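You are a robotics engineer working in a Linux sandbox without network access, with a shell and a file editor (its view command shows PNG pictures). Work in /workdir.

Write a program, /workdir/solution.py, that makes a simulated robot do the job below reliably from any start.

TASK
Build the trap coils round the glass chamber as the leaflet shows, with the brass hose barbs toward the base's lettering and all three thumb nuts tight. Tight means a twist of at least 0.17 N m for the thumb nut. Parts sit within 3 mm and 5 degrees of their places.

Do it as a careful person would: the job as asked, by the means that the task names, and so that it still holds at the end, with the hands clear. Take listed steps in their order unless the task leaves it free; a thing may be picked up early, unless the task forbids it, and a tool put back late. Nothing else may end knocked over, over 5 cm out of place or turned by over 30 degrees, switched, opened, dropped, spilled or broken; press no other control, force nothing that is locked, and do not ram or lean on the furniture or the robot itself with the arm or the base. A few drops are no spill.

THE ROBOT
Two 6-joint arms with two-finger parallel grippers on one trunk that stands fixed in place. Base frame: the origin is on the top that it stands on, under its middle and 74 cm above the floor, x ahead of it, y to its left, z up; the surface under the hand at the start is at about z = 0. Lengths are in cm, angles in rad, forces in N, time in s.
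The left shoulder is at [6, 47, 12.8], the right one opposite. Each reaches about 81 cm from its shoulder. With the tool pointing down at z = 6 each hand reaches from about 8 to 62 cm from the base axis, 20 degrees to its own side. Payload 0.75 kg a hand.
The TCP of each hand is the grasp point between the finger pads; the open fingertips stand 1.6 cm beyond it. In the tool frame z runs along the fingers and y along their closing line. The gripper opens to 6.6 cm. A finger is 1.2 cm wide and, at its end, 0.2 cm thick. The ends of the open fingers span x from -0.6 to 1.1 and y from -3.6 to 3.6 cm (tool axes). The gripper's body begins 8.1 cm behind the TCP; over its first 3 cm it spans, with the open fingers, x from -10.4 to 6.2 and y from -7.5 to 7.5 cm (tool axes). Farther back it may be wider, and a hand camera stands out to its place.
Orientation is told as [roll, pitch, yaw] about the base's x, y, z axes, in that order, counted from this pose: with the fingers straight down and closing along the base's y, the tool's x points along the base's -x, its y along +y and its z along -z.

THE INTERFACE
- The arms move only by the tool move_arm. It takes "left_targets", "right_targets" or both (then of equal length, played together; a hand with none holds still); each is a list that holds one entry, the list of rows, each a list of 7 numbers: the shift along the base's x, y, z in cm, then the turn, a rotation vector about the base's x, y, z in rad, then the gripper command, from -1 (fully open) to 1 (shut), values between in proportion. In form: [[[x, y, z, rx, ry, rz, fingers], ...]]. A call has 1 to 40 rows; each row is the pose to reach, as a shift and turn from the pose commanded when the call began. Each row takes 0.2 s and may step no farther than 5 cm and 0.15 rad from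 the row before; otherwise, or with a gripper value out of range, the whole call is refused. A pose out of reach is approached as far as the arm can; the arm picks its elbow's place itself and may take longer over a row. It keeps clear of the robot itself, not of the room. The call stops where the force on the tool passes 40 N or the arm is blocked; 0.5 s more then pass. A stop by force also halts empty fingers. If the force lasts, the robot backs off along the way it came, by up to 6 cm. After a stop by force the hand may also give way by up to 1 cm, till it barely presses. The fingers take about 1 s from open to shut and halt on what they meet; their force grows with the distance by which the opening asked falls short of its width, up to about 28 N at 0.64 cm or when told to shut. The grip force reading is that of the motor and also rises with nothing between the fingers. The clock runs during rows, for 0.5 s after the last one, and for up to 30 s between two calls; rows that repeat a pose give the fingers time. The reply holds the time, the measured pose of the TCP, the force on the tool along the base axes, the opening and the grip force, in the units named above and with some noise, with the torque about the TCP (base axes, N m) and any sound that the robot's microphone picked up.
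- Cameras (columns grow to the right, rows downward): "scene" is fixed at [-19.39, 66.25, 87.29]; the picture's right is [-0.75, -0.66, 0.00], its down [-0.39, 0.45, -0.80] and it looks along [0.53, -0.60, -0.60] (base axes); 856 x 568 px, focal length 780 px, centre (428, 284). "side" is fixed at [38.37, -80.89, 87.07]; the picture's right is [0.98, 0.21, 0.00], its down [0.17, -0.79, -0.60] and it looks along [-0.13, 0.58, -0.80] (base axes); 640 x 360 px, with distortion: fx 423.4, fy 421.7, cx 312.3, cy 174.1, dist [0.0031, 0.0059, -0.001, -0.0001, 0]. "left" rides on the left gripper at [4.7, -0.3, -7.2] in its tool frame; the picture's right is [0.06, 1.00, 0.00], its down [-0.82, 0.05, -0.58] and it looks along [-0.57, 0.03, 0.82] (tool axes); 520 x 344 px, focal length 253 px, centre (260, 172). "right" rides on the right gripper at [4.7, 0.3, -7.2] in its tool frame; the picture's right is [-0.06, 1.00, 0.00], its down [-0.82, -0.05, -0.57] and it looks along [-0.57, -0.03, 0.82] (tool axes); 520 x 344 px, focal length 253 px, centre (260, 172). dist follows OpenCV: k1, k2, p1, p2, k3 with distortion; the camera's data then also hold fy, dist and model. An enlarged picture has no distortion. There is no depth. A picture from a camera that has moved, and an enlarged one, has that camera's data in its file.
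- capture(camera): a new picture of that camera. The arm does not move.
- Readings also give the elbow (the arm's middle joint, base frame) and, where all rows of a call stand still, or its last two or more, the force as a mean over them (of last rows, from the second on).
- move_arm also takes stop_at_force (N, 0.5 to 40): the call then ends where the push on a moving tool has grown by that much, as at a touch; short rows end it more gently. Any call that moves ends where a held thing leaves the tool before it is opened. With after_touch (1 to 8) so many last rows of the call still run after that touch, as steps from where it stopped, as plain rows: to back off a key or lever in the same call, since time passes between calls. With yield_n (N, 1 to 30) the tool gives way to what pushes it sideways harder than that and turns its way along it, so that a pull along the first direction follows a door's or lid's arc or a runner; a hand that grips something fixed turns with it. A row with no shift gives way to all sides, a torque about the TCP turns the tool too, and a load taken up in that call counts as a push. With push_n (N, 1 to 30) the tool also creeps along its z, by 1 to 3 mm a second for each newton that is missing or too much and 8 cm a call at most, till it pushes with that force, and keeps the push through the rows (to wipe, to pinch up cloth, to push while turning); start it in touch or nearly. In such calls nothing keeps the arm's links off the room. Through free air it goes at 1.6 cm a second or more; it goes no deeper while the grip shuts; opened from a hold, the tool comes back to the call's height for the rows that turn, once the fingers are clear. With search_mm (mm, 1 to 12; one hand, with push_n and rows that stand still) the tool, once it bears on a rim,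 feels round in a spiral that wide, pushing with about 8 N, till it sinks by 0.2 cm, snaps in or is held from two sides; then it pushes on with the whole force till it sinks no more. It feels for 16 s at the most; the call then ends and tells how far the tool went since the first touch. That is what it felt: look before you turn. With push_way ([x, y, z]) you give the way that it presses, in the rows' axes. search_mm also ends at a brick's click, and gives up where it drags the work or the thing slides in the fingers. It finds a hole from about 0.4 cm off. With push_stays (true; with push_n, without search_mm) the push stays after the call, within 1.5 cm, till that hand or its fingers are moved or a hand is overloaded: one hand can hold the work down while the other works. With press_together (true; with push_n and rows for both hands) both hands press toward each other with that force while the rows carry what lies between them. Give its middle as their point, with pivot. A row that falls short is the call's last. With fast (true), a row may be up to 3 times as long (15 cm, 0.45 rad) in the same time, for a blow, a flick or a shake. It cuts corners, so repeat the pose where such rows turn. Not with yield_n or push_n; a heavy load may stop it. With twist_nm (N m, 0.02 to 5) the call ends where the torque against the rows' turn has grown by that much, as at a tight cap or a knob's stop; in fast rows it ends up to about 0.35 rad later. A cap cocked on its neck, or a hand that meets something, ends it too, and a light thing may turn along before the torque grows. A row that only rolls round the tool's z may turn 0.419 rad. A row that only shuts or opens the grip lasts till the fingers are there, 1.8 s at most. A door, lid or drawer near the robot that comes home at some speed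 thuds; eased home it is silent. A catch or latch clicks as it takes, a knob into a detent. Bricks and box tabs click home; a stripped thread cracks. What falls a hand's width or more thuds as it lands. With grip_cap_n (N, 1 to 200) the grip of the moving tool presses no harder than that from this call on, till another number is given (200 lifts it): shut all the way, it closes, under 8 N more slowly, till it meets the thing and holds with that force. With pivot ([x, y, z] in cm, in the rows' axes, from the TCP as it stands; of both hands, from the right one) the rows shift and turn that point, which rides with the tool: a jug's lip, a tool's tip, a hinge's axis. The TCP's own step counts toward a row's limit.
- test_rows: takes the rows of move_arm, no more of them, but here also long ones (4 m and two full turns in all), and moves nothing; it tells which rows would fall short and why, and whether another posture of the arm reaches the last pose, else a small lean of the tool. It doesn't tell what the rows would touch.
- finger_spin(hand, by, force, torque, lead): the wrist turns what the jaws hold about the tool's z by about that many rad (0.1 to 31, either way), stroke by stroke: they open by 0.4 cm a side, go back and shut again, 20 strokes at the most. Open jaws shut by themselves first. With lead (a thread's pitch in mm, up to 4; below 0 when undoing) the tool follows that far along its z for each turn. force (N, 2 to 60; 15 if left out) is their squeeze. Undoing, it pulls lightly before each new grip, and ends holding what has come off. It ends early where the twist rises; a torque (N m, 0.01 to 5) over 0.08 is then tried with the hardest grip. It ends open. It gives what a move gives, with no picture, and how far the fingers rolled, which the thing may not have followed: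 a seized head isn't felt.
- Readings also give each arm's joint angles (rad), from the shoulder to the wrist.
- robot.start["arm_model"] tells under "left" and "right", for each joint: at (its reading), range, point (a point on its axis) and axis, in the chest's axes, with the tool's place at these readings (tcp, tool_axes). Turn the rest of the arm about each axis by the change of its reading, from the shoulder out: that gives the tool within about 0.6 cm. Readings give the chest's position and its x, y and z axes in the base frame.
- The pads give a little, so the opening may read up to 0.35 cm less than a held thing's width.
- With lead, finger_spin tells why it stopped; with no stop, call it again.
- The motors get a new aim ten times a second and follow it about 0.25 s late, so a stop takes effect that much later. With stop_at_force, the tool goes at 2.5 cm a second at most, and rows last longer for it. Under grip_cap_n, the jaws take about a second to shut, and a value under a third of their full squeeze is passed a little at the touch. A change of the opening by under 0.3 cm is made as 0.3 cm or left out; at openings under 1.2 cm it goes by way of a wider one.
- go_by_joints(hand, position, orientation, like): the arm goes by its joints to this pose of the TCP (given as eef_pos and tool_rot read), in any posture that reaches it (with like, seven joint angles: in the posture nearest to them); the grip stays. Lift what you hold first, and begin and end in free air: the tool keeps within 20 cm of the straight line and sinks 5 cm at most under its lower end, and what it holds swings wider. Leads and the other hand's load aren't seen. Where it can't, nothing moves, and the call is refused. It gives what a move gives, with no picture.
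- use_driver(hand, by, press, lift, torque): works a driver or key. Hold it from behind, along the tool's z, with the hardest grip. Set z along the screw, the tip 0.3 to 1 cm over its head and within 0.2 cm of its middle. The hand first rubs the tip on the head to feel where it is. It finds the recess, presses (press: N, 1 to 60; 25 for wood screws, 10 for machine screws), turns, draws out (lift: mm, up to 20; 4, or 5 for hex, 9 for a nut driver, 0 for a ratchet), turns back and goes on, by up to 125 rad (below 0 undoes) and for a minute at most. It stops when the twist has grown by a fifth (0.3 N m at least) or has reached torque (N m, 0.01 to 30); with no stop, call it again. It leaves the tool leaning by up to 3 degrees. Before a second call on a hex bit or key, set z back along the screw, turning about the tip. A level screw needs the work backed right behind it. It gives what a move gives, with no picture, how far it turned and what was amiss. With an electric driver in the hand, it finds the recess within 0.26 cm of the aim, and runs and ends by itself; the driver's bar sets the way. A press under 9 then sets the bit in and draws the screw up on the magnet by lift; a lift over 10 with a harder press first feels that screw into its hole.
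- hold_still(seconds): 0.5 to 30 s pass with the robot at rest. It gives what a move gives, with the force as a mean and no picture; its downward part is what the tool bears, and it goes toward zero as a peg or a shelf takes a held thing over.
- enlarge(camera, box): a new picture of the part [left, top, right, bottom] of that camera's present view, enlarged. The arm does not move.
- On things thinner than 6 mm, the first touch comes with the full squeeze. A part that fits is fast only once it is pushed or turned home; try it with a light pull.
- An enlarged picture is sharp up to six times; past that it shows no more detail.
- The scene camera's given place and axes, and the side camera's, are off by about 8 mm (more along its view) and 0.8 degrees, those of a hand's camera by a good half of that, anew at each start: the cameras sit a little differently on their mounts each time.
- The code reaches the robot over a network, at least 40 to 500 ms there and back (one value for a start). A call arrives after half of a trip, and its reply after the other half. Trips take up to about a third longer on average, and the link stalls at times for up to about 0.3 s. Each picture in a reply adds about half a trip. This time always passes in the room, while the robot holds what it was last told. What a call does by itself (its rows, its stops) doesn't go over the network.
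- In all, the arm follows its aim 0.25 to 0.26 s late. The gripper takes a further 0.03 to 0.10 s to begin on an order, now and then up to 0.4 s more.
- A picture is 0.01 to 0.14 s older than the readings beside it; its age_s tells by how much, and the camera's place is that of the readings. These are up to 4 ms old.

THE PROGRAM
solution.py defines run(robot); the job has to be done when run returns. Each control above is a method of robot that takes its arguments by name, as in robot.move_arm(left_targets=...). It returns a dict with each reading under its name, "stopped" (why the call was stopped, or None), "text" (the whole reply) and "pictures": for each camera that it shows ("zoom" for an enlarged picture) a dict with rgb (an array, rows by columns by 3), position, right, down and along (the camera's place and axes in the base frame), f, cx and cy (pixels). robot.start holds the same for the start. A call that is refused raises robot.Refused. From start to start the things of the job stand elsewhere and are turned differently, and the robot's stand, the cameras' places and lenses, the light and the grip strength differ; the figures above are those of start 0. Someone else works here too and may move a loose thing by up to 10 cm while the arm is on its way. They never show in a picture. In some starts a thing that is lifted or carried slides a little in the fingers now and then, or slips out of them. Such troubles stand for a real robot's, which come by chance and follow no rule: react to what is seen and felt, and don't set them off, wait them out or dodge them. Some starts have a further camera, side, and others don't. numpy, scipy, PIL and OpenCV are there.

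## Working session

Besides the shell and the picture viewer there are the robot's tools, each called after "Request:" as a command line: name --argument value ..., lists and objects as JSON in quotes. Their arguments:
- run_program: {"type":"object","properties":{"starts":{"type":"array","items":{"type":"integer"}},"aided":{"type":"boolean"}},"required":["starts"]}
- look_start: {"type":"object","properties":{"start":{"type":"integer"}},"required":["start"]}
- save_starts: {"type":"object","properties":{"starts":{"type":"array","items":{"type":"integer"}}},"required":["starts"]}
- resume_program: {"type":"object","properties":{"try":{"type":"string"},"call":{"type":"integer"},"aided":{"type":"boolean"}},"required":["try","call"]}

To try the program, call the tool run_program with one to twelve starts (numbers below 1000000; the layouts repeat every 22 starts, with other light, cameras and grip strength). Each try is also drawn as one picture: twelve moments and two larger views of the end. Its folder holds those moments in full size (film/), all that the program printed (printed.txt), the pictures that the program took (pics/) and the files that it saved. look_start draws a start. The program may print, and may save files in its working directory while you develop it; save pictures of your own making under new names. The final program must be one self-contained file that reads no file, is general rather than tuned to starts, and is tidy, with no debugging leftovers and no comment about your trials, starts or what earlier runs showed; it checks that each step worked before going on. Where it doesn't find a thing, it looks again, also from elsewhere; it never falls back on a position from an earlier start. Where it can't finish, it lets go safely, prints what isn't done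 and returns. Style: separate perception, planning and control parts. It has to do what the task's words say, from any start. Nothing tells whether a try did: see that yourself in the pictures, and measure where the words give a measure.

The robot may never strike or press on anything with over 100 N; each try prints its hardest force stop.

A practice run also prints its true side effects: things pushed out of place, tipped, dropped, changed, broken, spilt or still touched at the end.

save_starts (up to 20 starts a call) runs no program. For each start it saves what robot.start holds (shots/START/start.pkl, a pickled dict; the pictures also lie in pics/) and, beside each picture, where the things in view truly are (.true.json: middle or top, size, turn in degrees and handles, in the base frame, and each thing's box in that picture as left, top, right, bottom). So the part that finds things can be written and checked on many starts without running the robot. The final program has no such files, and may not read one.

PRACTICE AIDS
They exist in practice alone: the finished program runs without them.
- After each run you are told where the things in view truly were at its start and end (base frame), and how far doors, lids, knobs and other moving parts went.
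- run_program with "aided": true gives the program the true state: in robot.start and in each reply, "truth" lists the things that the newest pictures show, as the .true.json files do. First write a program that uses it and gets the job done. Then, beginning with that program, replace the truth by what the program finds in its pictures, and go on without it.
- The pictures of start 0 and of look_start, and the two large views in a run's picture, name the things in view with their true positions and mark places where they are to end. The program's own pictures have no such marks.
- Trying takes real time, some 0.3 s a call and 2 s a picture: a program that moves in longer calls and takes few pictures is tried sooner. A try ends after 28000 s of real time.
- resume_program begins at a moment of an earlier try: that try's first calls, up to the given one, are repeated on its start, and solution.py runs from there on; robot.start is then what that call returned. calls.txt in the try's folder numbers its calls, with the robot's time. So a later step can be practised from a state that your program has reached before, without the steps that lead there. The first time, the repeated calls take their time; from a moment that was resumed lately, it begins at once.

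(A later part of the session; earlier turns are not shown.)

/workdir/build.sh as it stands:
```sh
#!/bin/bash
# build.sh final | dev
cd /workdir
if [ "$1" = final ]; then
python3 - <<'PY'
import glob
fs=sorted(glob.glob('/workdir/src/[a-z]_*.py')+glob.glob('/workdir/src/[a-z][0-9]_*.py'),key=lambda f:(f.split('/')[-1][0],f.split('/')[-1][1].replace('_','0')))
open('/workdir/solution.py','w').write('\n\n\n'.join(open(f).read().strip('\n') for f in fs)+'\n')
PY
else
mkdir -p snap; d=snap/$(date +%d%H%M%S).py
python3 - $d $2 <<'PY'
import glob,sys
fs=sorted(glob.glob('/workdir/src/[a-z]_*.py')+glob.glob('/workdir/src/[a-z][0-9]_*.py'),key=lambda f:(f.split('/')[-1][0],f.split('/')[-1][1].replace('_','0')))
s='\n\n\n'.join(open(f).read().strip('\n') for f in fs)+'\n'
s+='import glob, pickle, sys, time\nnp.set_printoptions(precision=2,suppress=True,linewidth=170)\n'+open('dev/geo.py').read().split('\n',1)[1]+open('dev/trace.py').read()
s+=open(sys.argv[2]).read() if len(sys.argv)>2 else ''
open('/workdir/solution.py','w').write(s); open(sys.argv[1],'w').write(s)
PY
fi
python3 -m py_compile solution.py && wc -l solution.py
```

```bash
cd /workdir && cat src/f_hand.py
```

```text
# ======================================================================================
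# CONTROL
# ======================================================================================
class Trouble(Exception):
    """Something did not go as it should; the step may be tried again."""


class Stopped(Trouble):
    """A move ended early: on a force, on a twist, or because the held part was lost."""


class Lag:
    """Learns, with a Kalman filter, by how much the soft joints trail their aim.

    The state holds the error of the commanded pose as the program reckons it (turn in tool axes,
    shift), each joint's friction, four terms for the arm's weight and a slow drift of each joint.
    """

    FRICTION = np.array([4.6, 10.5, 7.6, 3.1, 4.2, 3.8]) * 1e-3
    WEIGHT = np.array([-13.5, -11.8, -10.6, -2.9]) * 1e-3
    SCATTER = spread(0.001, 0.05)

    def __init__(self, arm):
        self.arm = arm
        self.state = np.r_[np.zeros(6), self.FRICTION, self.WEIGHT, np.zeros(6)]
        self.covariance = np.diag(np.r_[np.zeros(6), 0.3 * self.FRICTION, 0.3 * self.WEIGHT, np.zeros(6)] ** 2)
        self.doubt_command(0.012, 0.4)

    def doubt_command(self, turn, shift):
        self.covariance[:6], self.covariance[:, :6] = 0, 0
        self.covariance[:6, :6] = spread(turn, shift)

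    def doubt_load(self):
        self.covariance[16:, 16:] += np.diag(np.array([0, 3, 3, 1, 1, 0]) ** 2 * 1e-6)

    @staticmethod
    def terms(q, way):
        weight = np.zeros((6, 4))
        weight[[1, 1, 2, 4], range(4)] = np.sin([q[1], q[1] + q[2], q[1] + q[2], q[1] + q[2] + q[4]])
        return np.hstack([np.diag(way), weight, np.eye(6)])

    def lead(self, q, way=np.zeros(6)):
        """What to add to the aim so that joints that turn this way (+1, 0, -1) arrive at q."""
        return self.terms(q, way) @ self.state[6:]

    def learn(self, aim, before, after, way):
        """Takes in one move through free air; returns the correction of the commanded pose."""
        self.state[16:] *= 0.93
        self.covariance[16:] *= 0.93
        self.covariance[:, 16:] *= 0.93
        self.covariance[16:, 16:] += np.eye(6) * 0.0007 ** 2
        by_pose = np.linalg.inv(self.arm.slopes(after))
        by_pose[:, :3] = by_pose[:, :3] @ self.arm.tool(after)[:3, :3]
        H = np.hstack([-by_pose, self.terms(after, way)])
        surprise = aim - after - H @ self.state
        telling = (np.abs(way) == 1) & (((after - before) * way > 7e-4) | (surprise * way > 0))
        if telling.any():
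            noise = (by_pose @ self.SCATTER @ by_pose.T + np.eye(6) * 0.002 ** 2)[np.ix_(telling, telling)]
            H, surprise = H[telling], surprise[telling]
            weight = np.linalg.inv(H @ self.covariance @ H.T + noise)
            gain = self.covariance @ H.T @ weight / max(1.0, surprise @ weight @ surprise / 14)
            self.state = self.state + gain @ surprise
            self.covariance = self.covariance - gain @ H @ self.covariance
        correction, self.state[:6] = self.state[:6].copy(), 0
        return correction


class Hand:
    """Moves one arm in the kit's frame and works its gripper and its camera."""

    FULL_OPENING = 6.6

    def __init__(self, robot, side, stand):
        self.robot, self.side = robot, side
        self.nominal = Arm(robot.start, side)
        self.calibration = Calibration(self.nominal, robot.start, stand)
        self.lag, self.fingers = Lag(self.nominal), -1.0
        self.resume(robot.start)

    # ---- readings
    def take(self, reply):
        self.reply = reply
        self.read = self.nominal.joints(self.nominal.read_pose(reply), strict=False)
        self.width = float(reply[self.side + "_gripper_width"])

    def resume(self, reply):
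        """Takes a reply after which the commanded pose is known only roughly."""
        self.take(reply)
        self.command = self.nominal.tool(self.read + self.lag.lead(self.read))
        self.lag.doubt_command(0.012, 0.4)

    @property
    def arm(self):
        return self.nominal.standing(self.calibration.stand)

    @property
    def q(self):
        return self.read + self.calibration.offsets

    @property
    def tool(self):
        return self.arm.tool(self.q)

    def view(self, picture):
        self.read = self.calibration.read_joints(picture)
        view = View(picture)
        view.read, view.fingers = self.read, finger_shape(self.width)
        return self.place_view(view)

    def place_view(self, view):
        """Sets a view's camera, and the fingers before it, where the calibration now has them."""
        view.camera = self.calibration.camera(view.read)
        view.blockers = [(view.fingers, self.arm.tool(view.read + self.calibration.offsets), 0.1)]
        return view

    def look(self):
        return self.view(self.robot.capture(camera=self.side)["pictures"][self.side])

    def look_closer(self, whole, points, most=5.0):
        """An enlarged view that just holds these points."""
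        box = framing(whole, points, most)
        return self.view(self.robot.enlarge(camera=self.side, box=box)["pictures"]["zoom"])

    # ---- moves
    def targets(self, poses):
        rows = [np.r_[T[:3, 3] - self.command[:3, 3], log_rot(T[:3, :3] @ self.command[:3, :3].T), self.fingers] for T in poses]
        return {self.side + "_targets": [np.array(rows).tolist()]}

    def clear_of_itself(self, path):
        """Whether the robot would let the arm follow these joint waypoints without meeting its own body."""
        reads = np.vstack([np.linspace(self.q, path[0], 8)[1:], path[1:]]) - self.calibration.offsets
        poses = [self.nominal.tool(read + self.lag.lead(read)) for read in reads]
        return "robot's body" not in self.robot.test_rows(**self.targets(poses))["text"]

    def send(self, poses, row_turn=0.14, **options):
        """Commands these poses of the tool (in the robot's frame), in as many calls as that takes."""
        poses = within_row_limits(self.command, poses, row_turn)
        for first in range(0, len(poses), 40):
            self.take(self.robot.move_arm(**self.targets(poses[first:first + 40]), **options))
            self.command = poses[:first + 40][-1]
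            if self.reply["stopped"]:
                self.command = self.nominal.tool(self.read)
                self.lag.doubt_command(0.01, 0.4)
                raise Stopped(self.reply["stopped"])
            if "out of reach" in self.reply["text"] or np.linalg.norm(difference(self.command, self.nominal.tool(self.read))[3:]) > 5:
                self.resume(self.reply)
                raise Trouble(f"the {self.side} arm has fallen short of its aim")

    def drive(self, reads, ways, free):
        """Takes the joints through these readings against their friction, then lets them rest."""
        before = self.read
        aims = [read + self.lag.lead(read, way) for read, way in zip(reads, ways)]
        self.send([self.nominal.tool(aim) for aim in aims + [aims[-1], reads[-1] + self.lag.lead(reads[-1])]])
        if free:
            correction = self.lag.learn(aims[-1], before, self.read, ways[-1])
            self.command = shifted(self.command @ pose(exp_rot(correction[:3])), correction[3:])

    def follow(self, path, speed=14.0, free=True):
        """Runs along joint waypoints, easing in and out; speed is in cm/s."""
        path = np.array([self.q] + list(path))
        tools = [self.arm.tool(q) for q in path]
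        steps = [difference(a, b) for a, b in zip(tools, tools[1:])]
        rows = np.cumsum([0] + [max(np.linalg.norm(s[3:]) / (0.2 * speed), np.linalg.norm(s[:3]) / 0.12, 1e-6)
                                for s in steps])
        ramp = [0.12, 0.3, 0.6] if rows[-1] > 2.1 else [0.3] if rows[-1] > 0.7 else []
        marks = np.cumsum(ramp + [1.0] * max(int(np.ceil(rows[-1] - 2 * sum(ramp))), 1) + ramp[::-1])
        qs = np.array([np.interp(marks * rows[-1] / marks[-1], rows, column) for column in path.T]).T
        ways = [np.zeros(6)]
        for move in np.diff(np.vstack([self.q, qs]), axis=0):
            ways.append(np.clip(ways[-1] + move / 0.003, -1, 1))
        self.drive(qs - self.calibration.offsets, [np.trunc(way) for way in ways[1:]], free)

    def straight(self, T, speed=8.0, free=True):
        self.follow([self.arm.joints(step, strict=False) for step in between(self.tool, T, 8)], speed, free)

    def miss(self, T, focus, tolerance):
        """The tool's turn and the focus point's shift still to go to T, in units of the tolerance."""
        now = self.tool
        return np.r_[log_rot(T[:3, :3] @ now[:3, :3].T), apply(T, focus) - apply(now, focus)] / tolerance

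    def nudge(self, T, focus, tolerance, free=True):
        """One small step toward T, made with as few joints as will do."""
        slopes = self.arm.slopes(self.q)
        slopes[3:] += np.cross(slopes[:3].T, self.tool[:3, :3] @ focus).T
        step = fewest_joints(slopes / tolerance[:, None], self.miss(T, focus, tolerance))
        if np.abs(step).max() > 0.06:
            return self.straight(T, 4.0, free)
        count = int(np.ceil(np.abs(step).max() / 0.008))
        self.drive([self.read + step * (k + 1) / count for k in range(count)], [np.sign(step)] * count, free)

    def settle(self, T, focus, tolerance, tries=14):
        """Nudges the tool till it is at T; focus is the point that matters, in the tool's frame."""
        for attempt in range(tries + 1):
            miss = self.miss(T, focus, tolerance)
            if max(np.hypot(*miss[:2]), abs(miss[2]), np.hypot(*miss[3:5]), abs(miss[5])) < 1 + attempt / 20:
                return True
            if attempt < tries:
                self.nudge(T, focus, tolerance)
        return False

    def roll(self, angle, step=0.34, **options):
        """Turns the wrist alone; positive is clockwise as seen from behind the tool."""
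        count = int(np.ceil(abs(angle) / step)) or 1
        turns = [self.command @ upright(0, 0, 0, angle * (k + 1) / count) for k in range(count)]
        self.send(turns + turns[-1:] * 2, row_turn=0.35, **options)

    @property
    def twist(self):
        """The torque against a clockwise roll, the wrist's own friction included."""
        return -float(np.array(self.reply[self.side + "_moment"]) @ self.nominal.tool(self.read)[:3, 2])

    def open_to(self, width):
        self.fingers = float(np.clip(1 - 2 * width / self.FULL_OPENING, -1, 1))
        self.send([self.command] * 3)
        self.lag.doubt_load()

    def shut(self, force):
        self.fingers = 1.0
        self.send([self.command] * 6, grip_cap_n=force)
        self.lag.doubt_load()


def limits(tilt, yaw, aside, height):
    """A tolerance for settling: degrees of tilt and of yaw, cm sideways and in height."""
    return np.array([tilt * DEG, tilt * DEG, yaw * DEG, aside, aside, height])


def within_row_limits(start, poses, row_turn):
    rows = []
    for T in poses:
        step = difference(start, T)
        rows += between(start, T, int(max(np.linalg.norm(step[:3]) / row_turn, np.linalg.norm(step[3:]) / 4.5)) + 1)
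        start = T
    return rows


def fewest_joints(slopes, error):
    """A joint step that removes the error, moving as few joints as it can: each adds scatter."""
    best, lowest = None, np.inf
    scatter = np.sum((slopes * 0.0012) ** 2, axis=0) + 0.03
    for chosen in itertools.product((False, True), repeat=6):
        chosen = np.array(chosen)
        if chosen.any():
            step = np.zeros(6)
            step[chosen] = np.linalg.lstsq(slopes[:, chosen], error, rcond=1e-3)[0]
            cost = np.sum((slopes @ step - error) ** 2) + 0.4 * scatter[chosen].sum()
            if cost < lowest:
                best, lowest = step, cost
    return best


def framing(view, points, most):
    """A box of the view's own proportions round these points, enlarged by most at the most."""
    pixels = np.clip(view.project(points) + 0.5, 0, view.size)
    low, high = pixels.min(axis=0), pixels.max(axis=0)
    half = view.size / 2 * np.clip(np.max((high - low) / view.size), 1 / most, 1)
    middle = np.clip((low + high) / 2, half, view.size - half)
    return [float(v) for v in np.r_[middle - half, middle + half]]
```

```bash
cd /workdir && cat src/g_worker.py
```

```text
FINGERTIPS = np.array([0.0, 0.0, 1.0])      # in the tool's frame
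STROKE = 2.85                               # the wrist rolls so far to either side
TIGHT = 0.17                                # N m


def lowest_tip(tool):
    return apply(tool, [(-0.25, 0, 1.6), (0.85, 0, 1.6)])[:, 2].min()


class Missing(Trouble):
    def __init__(self, part):
        super().__init__(f"the {part.kind.name} is not where it was seen")
        self.place = part.middle


class Misjudged(Trouble):
    """A close look has put right what was known of a part; the rest of the table is as it was."""


class Worker:
    """One arm's skills: to look round, to take a part, to set it down, to stack it, to turn a nut."""

    def __init__(self, robot, side, stand):
        self.hand = Hand(robot, side, stand)
        self.room, self.views = None, []
        self.part, self.held = None, None           # the part in the fingers and its pose in the tool's frame

    @property
    def planner(self):
        return Planner(self.hand.calibration, self.room, self.hand.clear_of_itself)

    # ---- getting about
    def travel(self, q):
        planner = self.planner
        points = planner.outside(self.hand.width, 2.0)
        if self.part:
            points = np.vstack([points, apply(self.held, self.part.kind.shape.points[::4])])
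        self.hand.follow(planner.route(self.hand.q, q, points, self.part), 12.0 if self.part else 18.0)

    def travel_to(self, T):
        q = self.hand.arm.joints(T, margin=0.0)
        if q is None:
            raise Trouble("the place is out of reach")
        self.travel(q)

    def rise(self, height, speed=5.0, free=True):
        self.hand.follow(self.planner.ascent(self.hand.q, self.hand.tool[2, 3] + height, np.inf, np.zeros((1, 3)))[1:], speed, free)

    def park(self):
        self.travel(self.planner.resting())

    # ---- looking
    def look_round(self, twist=0.0):
        self.hand.open_to(Hand.FULL_OPENING)
        self.views = []
        for q in list(self.planner.sweep(twist)):
            self.travel(q)
            self.views.append(self.hand.look())

    def calibrate(self, count):
        """Looks at the base from so many sides to learn where the hand and its camera truly are."""
        hand, viewpoints = self.hand, self.planner.base_viewpoints()
        for _ in range(count + 4):
            if count == 0 or not viewpoints:
                break
            self.travel(viewpoints.pop(self.planner.most_telling(viewpoints, hand.q))[0])
            whole = hand.look()
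            close = hand.look_closer(whole, 1.15 * BASE.points)
            fit = sight_base([whole, close], hand.calibration.doubt(whole.read), self.stacked())
            self.views.append(whole)
            if fit.support > (0.55 if self.stacked() else 0.6) and fit.count > 250:
                hand.calibration.add(whole.read, inverse(whole.camera) @ fit.T, 4 * fit.covariance)
                count -= 1
        if count > 1:
            raise Trouble(f"the {hand.side} hand's camera does not make out the base")

    def placed_views(self):
        for view in self.views:
            self.hand.place_view(view)
        return self.views

    def closer(self, whole, kind, T):
        """An enlargement round a part, and with it the whole view unless the hand has crept on since."""
        around = apply(T, kind.middle + 1.25 * (kind.shape.points - kind.middle))
        close = self.hand.look_closer(whole, around, 2.2 if kind is NUT else 3.0)
        close.blockers = whole.blockers
        return [whole, close] if np.linalg.norm(difference(whole.camera, close.camera)[3:]) < 0.025 else [close]

    def stacked(self):
        """The parts on the base that a camera does not see through."""
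        return [part for part in (self.room.placed if self.room else []) if part.kind is not GLASS]

    def stack_in_the_way(self, view):
        view.blockers += [(BASE, np.eye(4), -0.03)] + [(part.kind.shape, part.T, -0.03) for part in self.stacked()]
        return view

    def locate(self, part, T, reach):
        """The pose, turned like T, of a part that should rest on the table near T."""
        kind, whole = part.kind, self.stack_in_the_way(self.hand.look())
        near = on_table(kind, find_near(kind, whole, T, reach).T)
        views = self.closer(whole, kind, near)
        fit = fit_flat_or_leaning(kind, views, near, 0.25)
        if credit(kind, fit) < LEAST_SUPPORT:
            raise Missing(part)
        flipped = other_way_up(views, fit) if kind is NUT and quarters_of(T) != 1 else None
        if flipped:
            part.T = on_table(kind, flipped.T)
            raise Misjudged(f"the {kind.name} lies the other way up")
        return on_table(kind, fit.T if kind.ring else turned_like(fit.T, T))

    def look_at_held(self):
        """Measures how the part sits in the fingers; returns the view."""
        kind, whole = self.part.kind, self.stack_in_the_way(self.hand.look())
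        T = self.hand.tool @ self.held
        fit = fit_held(kind, self.closer(whole, kind, T), T, self.hand.tool)
        if credit(kind, fit) < LEAST_SUPPORT or not self.holding():
            raise Trouble(f"the {kind.name} does not sit in the fingers as it should")
        self.held = inverse(self.hand.tool) @ fit.T
        return whole

    def look_at_stacked(self, kind, T, lifts=(0, 0.4, 0.9)):
        whole = self.stack_in_the_way(self.hand.look())
        return fit_stacked(kind, self.closer(whole, kind, T), T, lifts)

    def base_as_seen(self, view):
        """The base's pose as a view past the held part shows it: the calibration's last small error."""
        view.blockers = [entry for entry in view.blockers if entry[0] is not BASE] + [(self.part.kind.shape, self.hand.tool @ self.held, 0.1)]
        fit = sight_base([view], self.hand.calibration.doubt(view.read) / 4)
        return fit.T if fit.support > 0.6 and fit.count > 60 else np.eye(4)

    # ---- taking and letting go
    def holding(self):
        return bool(self.part) and -0.3 < self.hand.width - HANDLING[self.part.kind].width < 0.25

    def take(self, plan):
        hand, part, kind, grip = self.hand, plan.part, plan.part.kind, plan.grip.T
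        hand.open_to(HANDLING[kind].opening)
        self.travel_to(shifted(plan.start @ grip, Planner.LOOK_FROM * UP))
        T = self.locate(part, plan.start, 1.5)
        above = kind.heights(T)[1] + 0.8 - lowest_tip(T @ grip)
        hand.straight(shifted(T @ grip, above * UP))
        hand.settle(shifted(T @ grip, above * UP), FINGERTIPS, limits(1, 1.5, 0.12, 0.3))
        part.T = T = self.locate(part, T, 0.6)
        self.close_on(part, T, grip)
        self.rise(4.0)
        self.look_at_held()
        self.room.loose.remove(part)

    def close_on(self, part, T, grip):
        hand = self.hand
        hand.straight(shifted(T @ grip, 0.15 * UP), 4.0)
        hand.settle(T @ grip, FINGERTIPS, limits(0.8, 1.2, 0.08, 0.08), tries=8)
        self.part, self.held = part, inverse(hand.tool) @ T
        hand.shut(HANDLING[part.kind].force)
        if not self.holding():
            raise Trouble(f"the fingers closed to {hand.width:.1f} cm, which is not the {part.kind.name}'s width")

    def let_go(self):
        """Opens the fingers a little and draws them off the part."""
        kind = self.part.kind
        depth = kind.heights(self.hand.tool @ self.held)[1] - lowest_tip(self.hand.tool)
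        self.hand.open_to(HANDLING[kind].release)
        self.part = None
        self.rise(max(depth, 0) + 3.0, 4.0)

    def level(self, T):
        """The pose T for the held part; a round part keeps the turn that it has in the fingers."""
        return T if self.part.kind.ring else turned_like(T, self.hand.tool @ self.held)

    def set_down(self, end):
        """Sets the held part on the mat."""
        hand, part = self.hand, self.part
        self.travel_to(shifted(end, 2.0 * UP) @ inverse(self.held))
        with contextlib.suppress(Trouble):          # a part that is not made out has to be put down all the same
            self.look_at_held()
        end = self.level(end)
        hand.settle(shifted(end, 0.5 * UP) @ inverse(self.held), self.held[:3, 3], limits(1, 3, 0.3, 0.15))
        hand.nudge(shifted(end, -0.1 * UP) @ inverse(self.held), self.held[:3, 3], limits(2, 3, 0.15, 0.1), free=False)
        part.T = on_table(part.kind, hand.tool @ self.held)
        self.let_go()
        self.room.loose.insert(0, part)
        self.confirm(part)

    def confirm(self, part):
        self.travel_to(self.planner.over(part.kind, part.T))
        part.T = self.locate(part, part.T, 1.5)

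    def move(self, plan):
        self.take(plan)
        self.set_down(plan.end)

    def back_off(self, other):
        """Gets clear after a trouble: sets down what is still held, and goes to rest."""
        hand = self.hand
        if self.holding():
            if np.abs((hand.tool @ self.held)[:2, 3]).max() < BASE_HALF:
                self.rise(max(ROD_TOP + 1.5 - (hand.tool @ self.held)[2, 3], 1.0), 3.0, free=False)
            if self.part in self.room.loose:
                self.room.loose.remove(self.part)
            end = self.planner.put_away(self.part, self.held, other)
            if end is not None:
                self.set_down(end)
        if hand.fingers > 0.9 and hand.width > 0.2:
            hand.open_to(hand.width + 0.9)
        self.part = None
        if hand.tool[2, 3] < Planner.HIGH - 4:
            self.rise(3.0, 4.0, free=False)
        if np.abs(hand.q - self.planner.resting()).max() > 0.1 and self.views:
            self.park()

    # ---- stacking
    def enter(self, seat, end):
        """Starts the held part onto its rods or into the socket; returns end as it is now seen."""
        hand = self.hand
        clear = max([seat.entry] + [part.T[2, 3] + part.kind.height for part in self.room.placed]) + 1.4
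        self.travel_to(at_height(end, clear) @ inverse(self.held))
        for aside in ((0, 0), (0, 0), (0.08, 0), (-0.04, 0.07), (-0.04, -0.07)):
            seen = self.level(self.base_as_seen(self.look_at_held()) @ end)
            hover = shifted(at_height(seen, seat.entry + 0.35), (*aside, 0))
            hand.settle(hover @ inverse(self.held), self.held[:3, 3], limits(0.6, 0.4 if seat.kind.ring else 3, 0.05, 0.15))
            for depth in (0.8, 0.8):
                hand.nudge(at_height(hover, seat.entry - depth) @ inverse(self.held), self.held[:3, 3], limits(3, 1, 0.06, 0.1), free=False)
                if (hand.tool @ self.held)[2, 3] < seat.entry - 0.45:
                    break
            self.look_at_held()
            entered = hand.tool @ self.held
            if entered[2, 3] < seat.entry - 0.4 and tilt_of(entered) < 4 * DEG:
                return seen
            self.rise(seat.entry + 0.9 - entered[2, 3], 3.0, free=False)
        raise Trouble(f"the {seat.kind.name} does not go in")

    def lower(self, end):
        """Slides the held part down to end, in short steps so that a jam is felt early."""
        hand, jams = self.hand, 0
        while jams < 3:
            height = (hand.tool @ self.held)[2, 3]
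            if height < end[2, 3] + 0.2:
                return
            goal = at_height(end, max(height - 2.5, end[2, 3]))
            hand.straight(goal @ inverse(self.held), 4.0, free=False)
            jams += (hand.tool @ self.held)[2, 3] > goal[2, 3] + 0.2

    def stack(self, seat, end):
        self.lower(self.enter(seat, end))
        self.let_go()
        fit = self.look_at_stacked(seat.kind, shifted(end, -seat.let_go * UP))
        if not seat.is_filled_by(fit):
            raise Trouble(f"the {seat.kind.name} has not come to rest in its place")

    def finds_filled(self, seat):
        self.hand.open_to(Hand.FULL_OPENING)
        self.travel_to(self.planner.over(seat.kind, seat.T))
        return seat.is_filled_by(self.look_at_stacked(seat.kind, seat.T))

    # ---- turning nuts
    def reach_round_nut(self, seat, height, roll, middle):
        """Puts the open fingers round a nut on its rod, with the wrist at this roll; returns the nut's height."""
        hand = self.hand
        goal = self.planner.over_nut(at_height(seat.T, height), roll, middle)
        if np.linalg.norm(hand.tool[:3, 3] - goal[:3, 3]) > 1.0:
            hand.open_to(HANDLING[NUT].release)
            self.travel_to(shifted(goal, 2.5 * UP))
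            hand.settle(shifted(goal, 1.8 * UP), FINGERTIPS, limits(1, 5, 0.12, 0.3))
        else:
            hand.roll(roll - hand.q[5])
        fit = self.look_at_stacked(NUT, at_height(seat.T, height), (0, -0.3, 0.3))
        if fit.support < LEAST_SUPPORT:
            raise Trouble("there is no thumb nut on the rod")
        hand.settle(self.planner.over_nut(fit.T, roll, middle), FINGERTIPS, limits(0.8, 5, 0.06, 0.08), tries=8)
        return fit.T[2, 3]

    def run_down(self, seat):
        """Spins a nut down its thread till it meets the plate; the last strokes are slow and firmly gripped."""
        hand, heights = self.hand, [seat.T[2, 3] + seat.let_go]
        for _ in range(14):
            heights.append(self.reach_round_nut(seat, heights[-1], -STROKE, 0.0))
            near = heights[-1] < seat.T[2, 3] + 0.2
            hand.shut(200 if near else 10)
            try:
                hand.roll(2 * STROKE, 0.15 if near else 0.34, twist_nm=0.11)
                met = len(heights) > 3 and heights[-1] > heights[-3] - 0.04
            except Stopped:
                met = True
            hand.open_to(HANDLING[NUT].release)
            if met and near:
                return self.rise(4.0)
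        raise Trouble("the thumb nut does not run down its thread")

    def tighten(self, seat):
        """Turns a seated nut with the hardest grip till it is well past tight; returns the twist reached."""
        hand, best = self.hand, 0.0
        for _ in range(4):
            self.reach_round_nut(seat, seat.T[2, 3], -1.0, 0.1)
            friction = np.mean([self.turn_a_little() for _ in range(6)][1:])
            self.reach_round_nut(seat, seat.T[2, 3], hand.q[5], 0.25)
            hand.shut(200)
            twists = [0.0, 0.0]
            for _ in range(13):                     # the fingers' hold comes and goes as they slip over the knurl
                twists = sorted(twists + [self.turn_a_little() - friction])
                if twists[-2] > TIGHT + 0.1 or abs(apply(inverse(hand.tool), seat.T[:3, 3])[0] - 0.25) > 0.35:
                    break
            hand.open_to(HANDLING[NUT].release)
            best = max(best, np.mean(twists[-2:]))
            if best > TIGHT + 0.04:
                break
        self.rise(4.0)
        return best

    def turn_a_little(self):
        self.hand.roll(0.085)
        return self.hand.twist
```

```bash
cd /workdir && cat src/h_task.py; cat dev/trace.py
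```

```text
# ======================================================================================
# THE TASK
# ======================================================================================
def locate_robot(robot):
    """The pose of the robot's frame in the frame of the kit's base."""
    for picture in pictures_of_the_table(robot):
        base = find_base(View(picture))
        if base is not None:
            return inverse(base)
    raise Trouble("the kit's base is nowhere to be seen")


def pictures_of_the_table(robot):
    """The fixed cameras' pictures and then, only if they are asked for, the hands' from all round."""
    for camera in ("scene", "side"):
        if camera in robot.start["pictures"]:
            yield robot.start["pictures"][camera]
    for side in ("right", "left"):
        worker = Worker(robot, side, np.eye(4))
        first = worker.hand.q
        for q in list(worker.planner.sweep()):
            worker.travel(q)
            picture = robot.capture(camera=side)["pictures"][side]
            worker.travel(first)
            yield picture


class Build:
    """Works through the leaflet. The arm nearer to the base builds; the other hands it far parts."""

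    TRIES = 9
    AWKWARD = 3.0                           # a plan that costs more is worth a change of grip or of hands

    def __init__(self, robot, steps):
        stand = locate_robot(robot)
        workers = [Worker(robot, side, stand) for side in ("right", "left")]
        self.main, self.helper = sorted(workers, key=lambda worker: np.linalg.norm(worker.planner.shoulder))
        self.steps, self.placed, self.loose = steps, [], []
        self.room = self.first_room = None
        self.misses = []                    # places at which a close look did not find what the survey had

    # ---- knowing the table
    def get_to_know(self, worker):
        """Looks round from above, then calibrates the arm from as near the base as is safe."""
        worker.look_round()
        for sights in (2, 7):
            worker.calibrate(sights)
            if worker is self.main:
                self.find_parts()
            self.map_room()

    def find_parts(self, maybe_fallen=()):
        parts = Survey(self.main.placed_views()).parts(maybe_fallen, self.first_room and self.first_room.is_bare)
        for part in parts:
            part.support -= 0.15 * sum(np.linalg.norm(part.middle - place) < 2 for place in self.misses)
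        self.loose = sorted(parts, key=lambda part: -part.support)

    def map_room(self):
        survey = Survey(self.main.placed_views() + self.helper.placed_views())
        self.room = self.main.room = self.helper.room = Room(survey, self.loose, self.placed)

    def wanted(self, kind):
        return sum(seat.kind is kind for seat in self.steps) - sum(part.kind is kind for part in self.placed)

    def candidates(self, kind):
        """Of the loose parts of a kind that are still wanted, those that are nearest to upright."""
        parts = [part for part in self.loose if part.kind is kind][:self.wanted(kind)]
        if not parts:
            raise Trouble(f"no {kind.name} is to be seen on the table")
        return [part for part in parts if part.quarters == min(other.quarters for other in parts)]

    # ---- one step of the leaflet
    def plan_for(self, kind, planning):
        """The best of the main arm's plans for a part of this kind, which is first moved if that helps."""
        plan = cheapest(map(planning, self.candidates(kind)))
        if plan is None or plan.cost > self.AWKWARD:
            self.relay(kind, plan.cost - 1.0 if plan else np.inf)
            plan = cheapest(map(planning, self.candidates(kind)))
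        if plan is None:
            raise Trouble(f"there is no free way to take a {kind.name}")
        return plan

    def relay(self, kind, to_beat):
        """Sets a part down where it is easier to take, if that can be done for less than to_beat."""
        parts, workers = self.candidates(kind), [self.main]
        if any(self.helper.planner.distance_to(part) < self.main.planner.distance_to(part) for part in parts):
            workers.append(self.helper)
            if not self.helper.hand.calibration.sights:
                self.main.park()
                self.get_to_know(self.helper)
                self.helper.park()
        doers = {worker.planner.to_easy_spot(part, self.main.planner): worker for worker in workers for part in parts}
        plan = cheapest(doers)
        if plan is None or plan.cost > to_beat:
            return
        if doers[plan] is self.helper:
            self.main.park()
        doers[plan].move(plan)
        if doers[plan] is self.helper:
            self.helper.park()

    def fill(self, seat):
        for _ in range(self.candidates(seat.kind)[0].quarters):
            self.main.move(self.plan_for(seat.kind, self.main.planner.toward_upright))
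        plan = self.plan_for(seat.kind, lambda part: self.main.planner.to_seat(part, seat))
        self.main.take(plan)
        self.main.stack(seat, plan.end)

    def recover(self, seat, attempt):
        """Frees the hands and looks at everything afresh; tells whether the seat is filled after all."""
        for worker in (self.helper, self.main):
            worker.back_off(self.main.planner)
        if self.main.finds_filled(seat):
            return True
        self.main.look_round(twist=(0, 8, -8)[attempt % 3] * DEG)
        self.find_parts(maybe_fallen=[kind for kind in (GLASS, SPACER, NUT) if self.wanted(kind)])
        self.map_room()
        return False

    def do_step(self, seat):
        troubled = False
        for attempt in range(self.TRIES):
            try:
                if not (troubled and self.recover(seat, attempt - 1)):
                    self.fill(seat)
                return
            except Trouble as trouble:
                print(f"{seat.name}: {trouble}")
                troubled = not isinstance(trouble, Misjudged)
                if isinstance(trouble, Missing):
                    self.misses.append(trouble.place)
        raise Trouble(f"the {seat.name} could not be placed")

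    def insist(self, action, seat):
        """Does something to a nut on its rod, beginning again from above after a trouble."""
        for _ in range(3):
            try:
                return action(seat)
            except Trouble as trouble:
                print(f"{seat.name}: {trouble}")
                self.main.back_off(self.main.planner)
        raise Trouble(f"{seat.name} could not be turned home")

    def carry_out(self, still_to_do):
        self.get_to_know(self.main)
        self.first_room = self.room
        for seat in self.steps:
            self.do_step(seat)
            if seat.kind is NUT:
                self.insist(self.main.run_down, seat)
            self.placed.append(Part(seat.kind, seat.T))
            still_to_do.remove(f"place the {seat.name}")
        for seat in self.steps:
            if seat.kind is NUT:
                nut = self.placed.pop(-3)
                twist = self.insist(self.main.tighten, seat)
                self.placed.append(nut)
                print(f"{seat.name}: twist {twist:.2f} N m")
                if twist >= TIGHT:
                    still_to_do.remove(f"tighten {seat.name}")

    def clear_hands(self):
        for worker in (self.helper, self.main):
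            for _ in range(3):
                try:
                    worker.back_off(self.main.planner)
                    break
                except Trouble as trouble:
                    print(f"clearing the {worker.hand.side} hand: {trouble}")


def run(robot):
    steps = leaflet_steps()
    still_to_do = ([f"place the {seat.name}" for seat in steps]
                   + [f"tighten {seat.name}" for seat in steps if seat.kind is NUT])
    build = None
    try:
        build = Build(robot, steps)
        build.carry_out(still_to_do)
    except (Trouble, robot.Refused) as trouble:
        print(f"Stopping: {trouble}")
    if build:
        build.clear_hands()
    print("Not done: " + "; ".join(still_to_do) if still_to_do else "The stack is built and its three nuts are tight.")
# development wrappers: logging and overlays
out=open('out.txt','w'); _t0=time.time(); _H=[None]
def P(*a): print(f"[{_H[0].reply.get('clock',0):.0f}]" if _H[0] else '',*a,file=out,flush=True)
_print=print
def print(*a,**k):
    if not k: P('PRINT',*a)
    _print(*a,**k)
_N=[0]
def _save(kind,views,f,tag):
    _N[0]+=1; v=views[-1]; cv2.imwrite(f'd{_N[0]:03d}_{tag}.jpg',draw(v,[(kind.shape,f.T)])); return f'd{_N[0]}'
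def _wrap(o,n,fn):
    g=o if isinstance(o,dict) else None; old=g[n] if g else getattr(o,n)
    def new(*a,**k): return fn(old,*a,**k)
    if g: g[n]=new
    else: setattr(o,n,new)
G_=globals()
def _held(old,kind,views,T,tool):
    f=old(kind,views,T,tool); d=difference(T,f.T); P('  held',f'{f.support:.2f}',int(f.count),d[:3]/DEG,d[3:],'at',f.T[:3,3],f'tilt {tilt_of(f.T)/DEG:.1f} w',_H[0].width,_save(kind,views,f,'held')); return f
_wrap(G_,'fit_held',_held)
def _st(old,kind,views,T,lifts):
    f=old(kind,views,T,lifts); P('  stacked',f'{f.support:.2f}',int(f.count),f.T[:3,3]-T[:3,3],f'z {f.T[2,3]:.2f} tilt {tilt_of(f.T)/DEG:.1f}',_save(kind,views,f,'stk')); return f
_wrap(G_,'fit_stacked',_st)
_last=[None]
def _fs(old,kind,views,start,reach,leaning=False):
    f=old(kind,views,start,reach,leaning)
    if not leaning: _last[0]=(views,f)
    return f
_wrap(G_,'fit_resting',_fs)
def _loc(old,self,part,T,reach):
    kind=part.kind
    try: return old(self,part,T,reach)
    finally:
        views,f=_last[0]; P('  locate',f'{f.support:.2f}',int(f.count),f.T[:3,3],'moved',f.T[:2,3]-T[:2,3],f'{wrap(yaw_of(f.T)-yaw_of(T))/DEG:.1f} tilt {tilt_of(f.T)/DEG:.0f} low {kind.heights(f.T)[0]:.2f}',_save(kind,views,f,'loc'))
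_wrap(Worker,'locate',_loc)
def _sb(old,views,doubt,*a):
    f=old(views,doubt,*a); d=difference(np.eye(4),f.T); P('  sight',f'{f.support:.2f}',int(f.count),d[:3]/DEG,d[3:],'tip',apply(f.T,ROD_TOP*UP)-ROD_TOP*UP); return f
_wrap(G_,'sight_base',_sb)
_nn=[0]
def _nudge(old,self,T,focus,tol,free=True):
    _nn[0]+=1; r=old(self,T,focus,tol,free)
    if not free: m=self.miss(T,focus,np.ones(6)); P('  push miss',m[:3]/DEG,m[3:],'F',self.reply[self.side+'_contact_force'])
    return r
_wrap(Hand,'nudge',_nudge)
def _str(old,self,T,speed=8.,free=True):
    r=old(self,T,speed,free)
    if not free: m=self.miss(T,np.zeros(3),np.ones(6)); P('  slide miss',m[:3]/DEG,m[3:],'F',self.reply[self.side+'_contact_force'])
    return r
_wrap(Hand,'straight',_str)
def _settle(old,self,T,focus,tol,tries=14):
    _nn[0]=0; r=old(self,T,focus,tol,tries); m=self.miss(T,focus,np.ones(6))
    if not r or _nn[0]>5: P('  settle',r,_nn[0],m[:3]/DEG,m[3:])
    return r
_wrap(Hand,'settle',_settle)
def _take(old,self,reply): old(self,reply); _H[0]=self
_wrap(Hand,'take',_take)
def _wt(old,self,plan):
    T=plan.start@plan.grip.T; P('TAKE',self.hand.side,plan.part.kind.name,plan.start[:2,3],f'cost {plan.cost:.2f} lean {np.arcsin(T[2,0])/DEG:.0f}','part in tool',inverse(plan.grip.T)[:3,3],'q',(self.hand.arm.joints(T)/DEG).round(),'end',plan.end[:3,3],'tests',len(_tc),sum(_tc)); _tc.clear(); return old(self,plan)
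_wrap(Worker,'take',_wt)
def _tr(old,self,q):
    old(self,q); d=difference(self.hand.arm.tool(q),self.hand.tool)
    if np.linalg.norm(d[3:])>.7: P('  travel short',d[:3]/DEG,d[3:],self.hand.reply['text'][:150].replace('\n',' '))
_wrap(Worker,'travel',_tr)
def _mt(old,self):
    old(self); P('MAP',*[f'{p.kind.name[:3]}{p.support:.2f}{p.T[:2,3].round()}'+(f'/{tilt_of(p.T)/DEG:.0f}' if tilt_of(p.T)>DEG else '') for p in self.loose])
    pickle.dump(dict(start=_ROB[0].start,values=[w.hand.calibration.values for w in(self.main,self.helper)],stand=self.main.hand.calibration.given_stand,field=self.room.field.astype(np.float16),lag=(self.main.hand.lag.state,self.main.hand.lag.covariance)),open('state.pkl','wb'))
_wrap(Build,'map_room',_mt)
_tw=[]
def _tl(old,self): r=old(self); _tw.append(r); return r
_wrap(Worker,'turn_a_little',_tl)
def _op(old,self,w):
    if _tw: P('  twists',np.array(_tw),'w',self.width,'grip',self.reply[self.side+'_finger_force']); _tw.clear()
    return old(self,w)
_wrap(Hand,'open_to',_op)
def _send(old,self,*a,**k):
    try: return old(self,*a,**k)
    except Stopped as e: P('  STOP',str(e)[:90],self.tool[:3,3],self.reply[self.side+'_contact_force']); raise
_wrap(Hand,'send',_send)
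def _coi(old,self,path):
    r=old(self,path); _tc.append(r); return r
_tc=[]; _wrap(Hand,'clear_of_itself',_coi)
for _n in('run_down','tighten','set_down','back_off','look_round','enter'):
    _wrap(Worker,_n,lambda old,self,*a,_n=_n,**k:(P(_n.upper(),self.hand.side),old(self,*a,**k))[1])
# ---- checkpoints
class Counted:
    def __init__(s,robot,n=0,start=None): s._r=robot; s.n=n; s.start=start or robot.start; s.Refused=robot.Refused
    def __getattr__(s,k):
        f=getattr(s._r,k)
        def g(*a,**kw):
            s.n+=1; return f(*a,**kw)
        return g
_ROB=[None]
class _Pk(pickle.Pickler):
    def persistent_id(s,o):
        if o is _ROB[0]: return 'robot'
        if isinstance(o,View): return 'view'
        if isinstance(o,(Kind,type,Shape)):
            for k,v in G_.items():
                if v is o: return 'g:'+k
        if isinstance(o,dict) and 'text' in o and 'clock' in o: return 'reply'
        if isinstance(o,np.ndarray) and o.size>90000 and o.dtype==float: return ('h',o.astype(np.float16))
class _Un(pickle.Unpickler):
    def persistent_load(s,p):
        if isinstance(p,tuple): return p[1].astype(float)
        return _ROB[0] if p=='robot' else None if p=='view' else _ROB[0]._r.start if p=='reply' else G_[p[2:]]
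import gzip
_B=[None]
def checkpoint(label):
    with gzip.open(f'ck_{_ROB[0].n}.pkl','wb',1) as f: _Pk(f).dump((_B[0],{k:v for k,v in _ROB[0].start.items() if k!='pictures'}))
    P('CK',_ROB[0].n,label)
def restore(robot,run,n):
    _ROB[0]=Counted(robot,n)
    b,st=_Un(gzip.open(f'/workdir/runs/{run}/ck_{n}.pkl')).load(); _ROB[0].start=st; _B[0]=b; _H[0]=b.main.hand
    for w in (b.main,b.helper): w.views=[]
    return b
_wrap(Build,'do_step',lambda old,self,seat:(_B.__setitem__(0,self),checkpoint(seat.name),old(self,seat))[2])
_wrap(Worker,'tighten',lambda old,self,*a:(checkpoint('tighten') if _B[0] else 0,old(self,*a))[1])
_run=run
def run(robot):
    _ROB[0]=Counted(robot)
    try: _run(_ROB[0])
    finally: P('END calls',_ROB[0].n,'cpu',round(time.process_time()))
```

```bash
cd /workdir && cp -r src snap/src_030 && ./build.sh dev
```

```text
2265 solution.py
```

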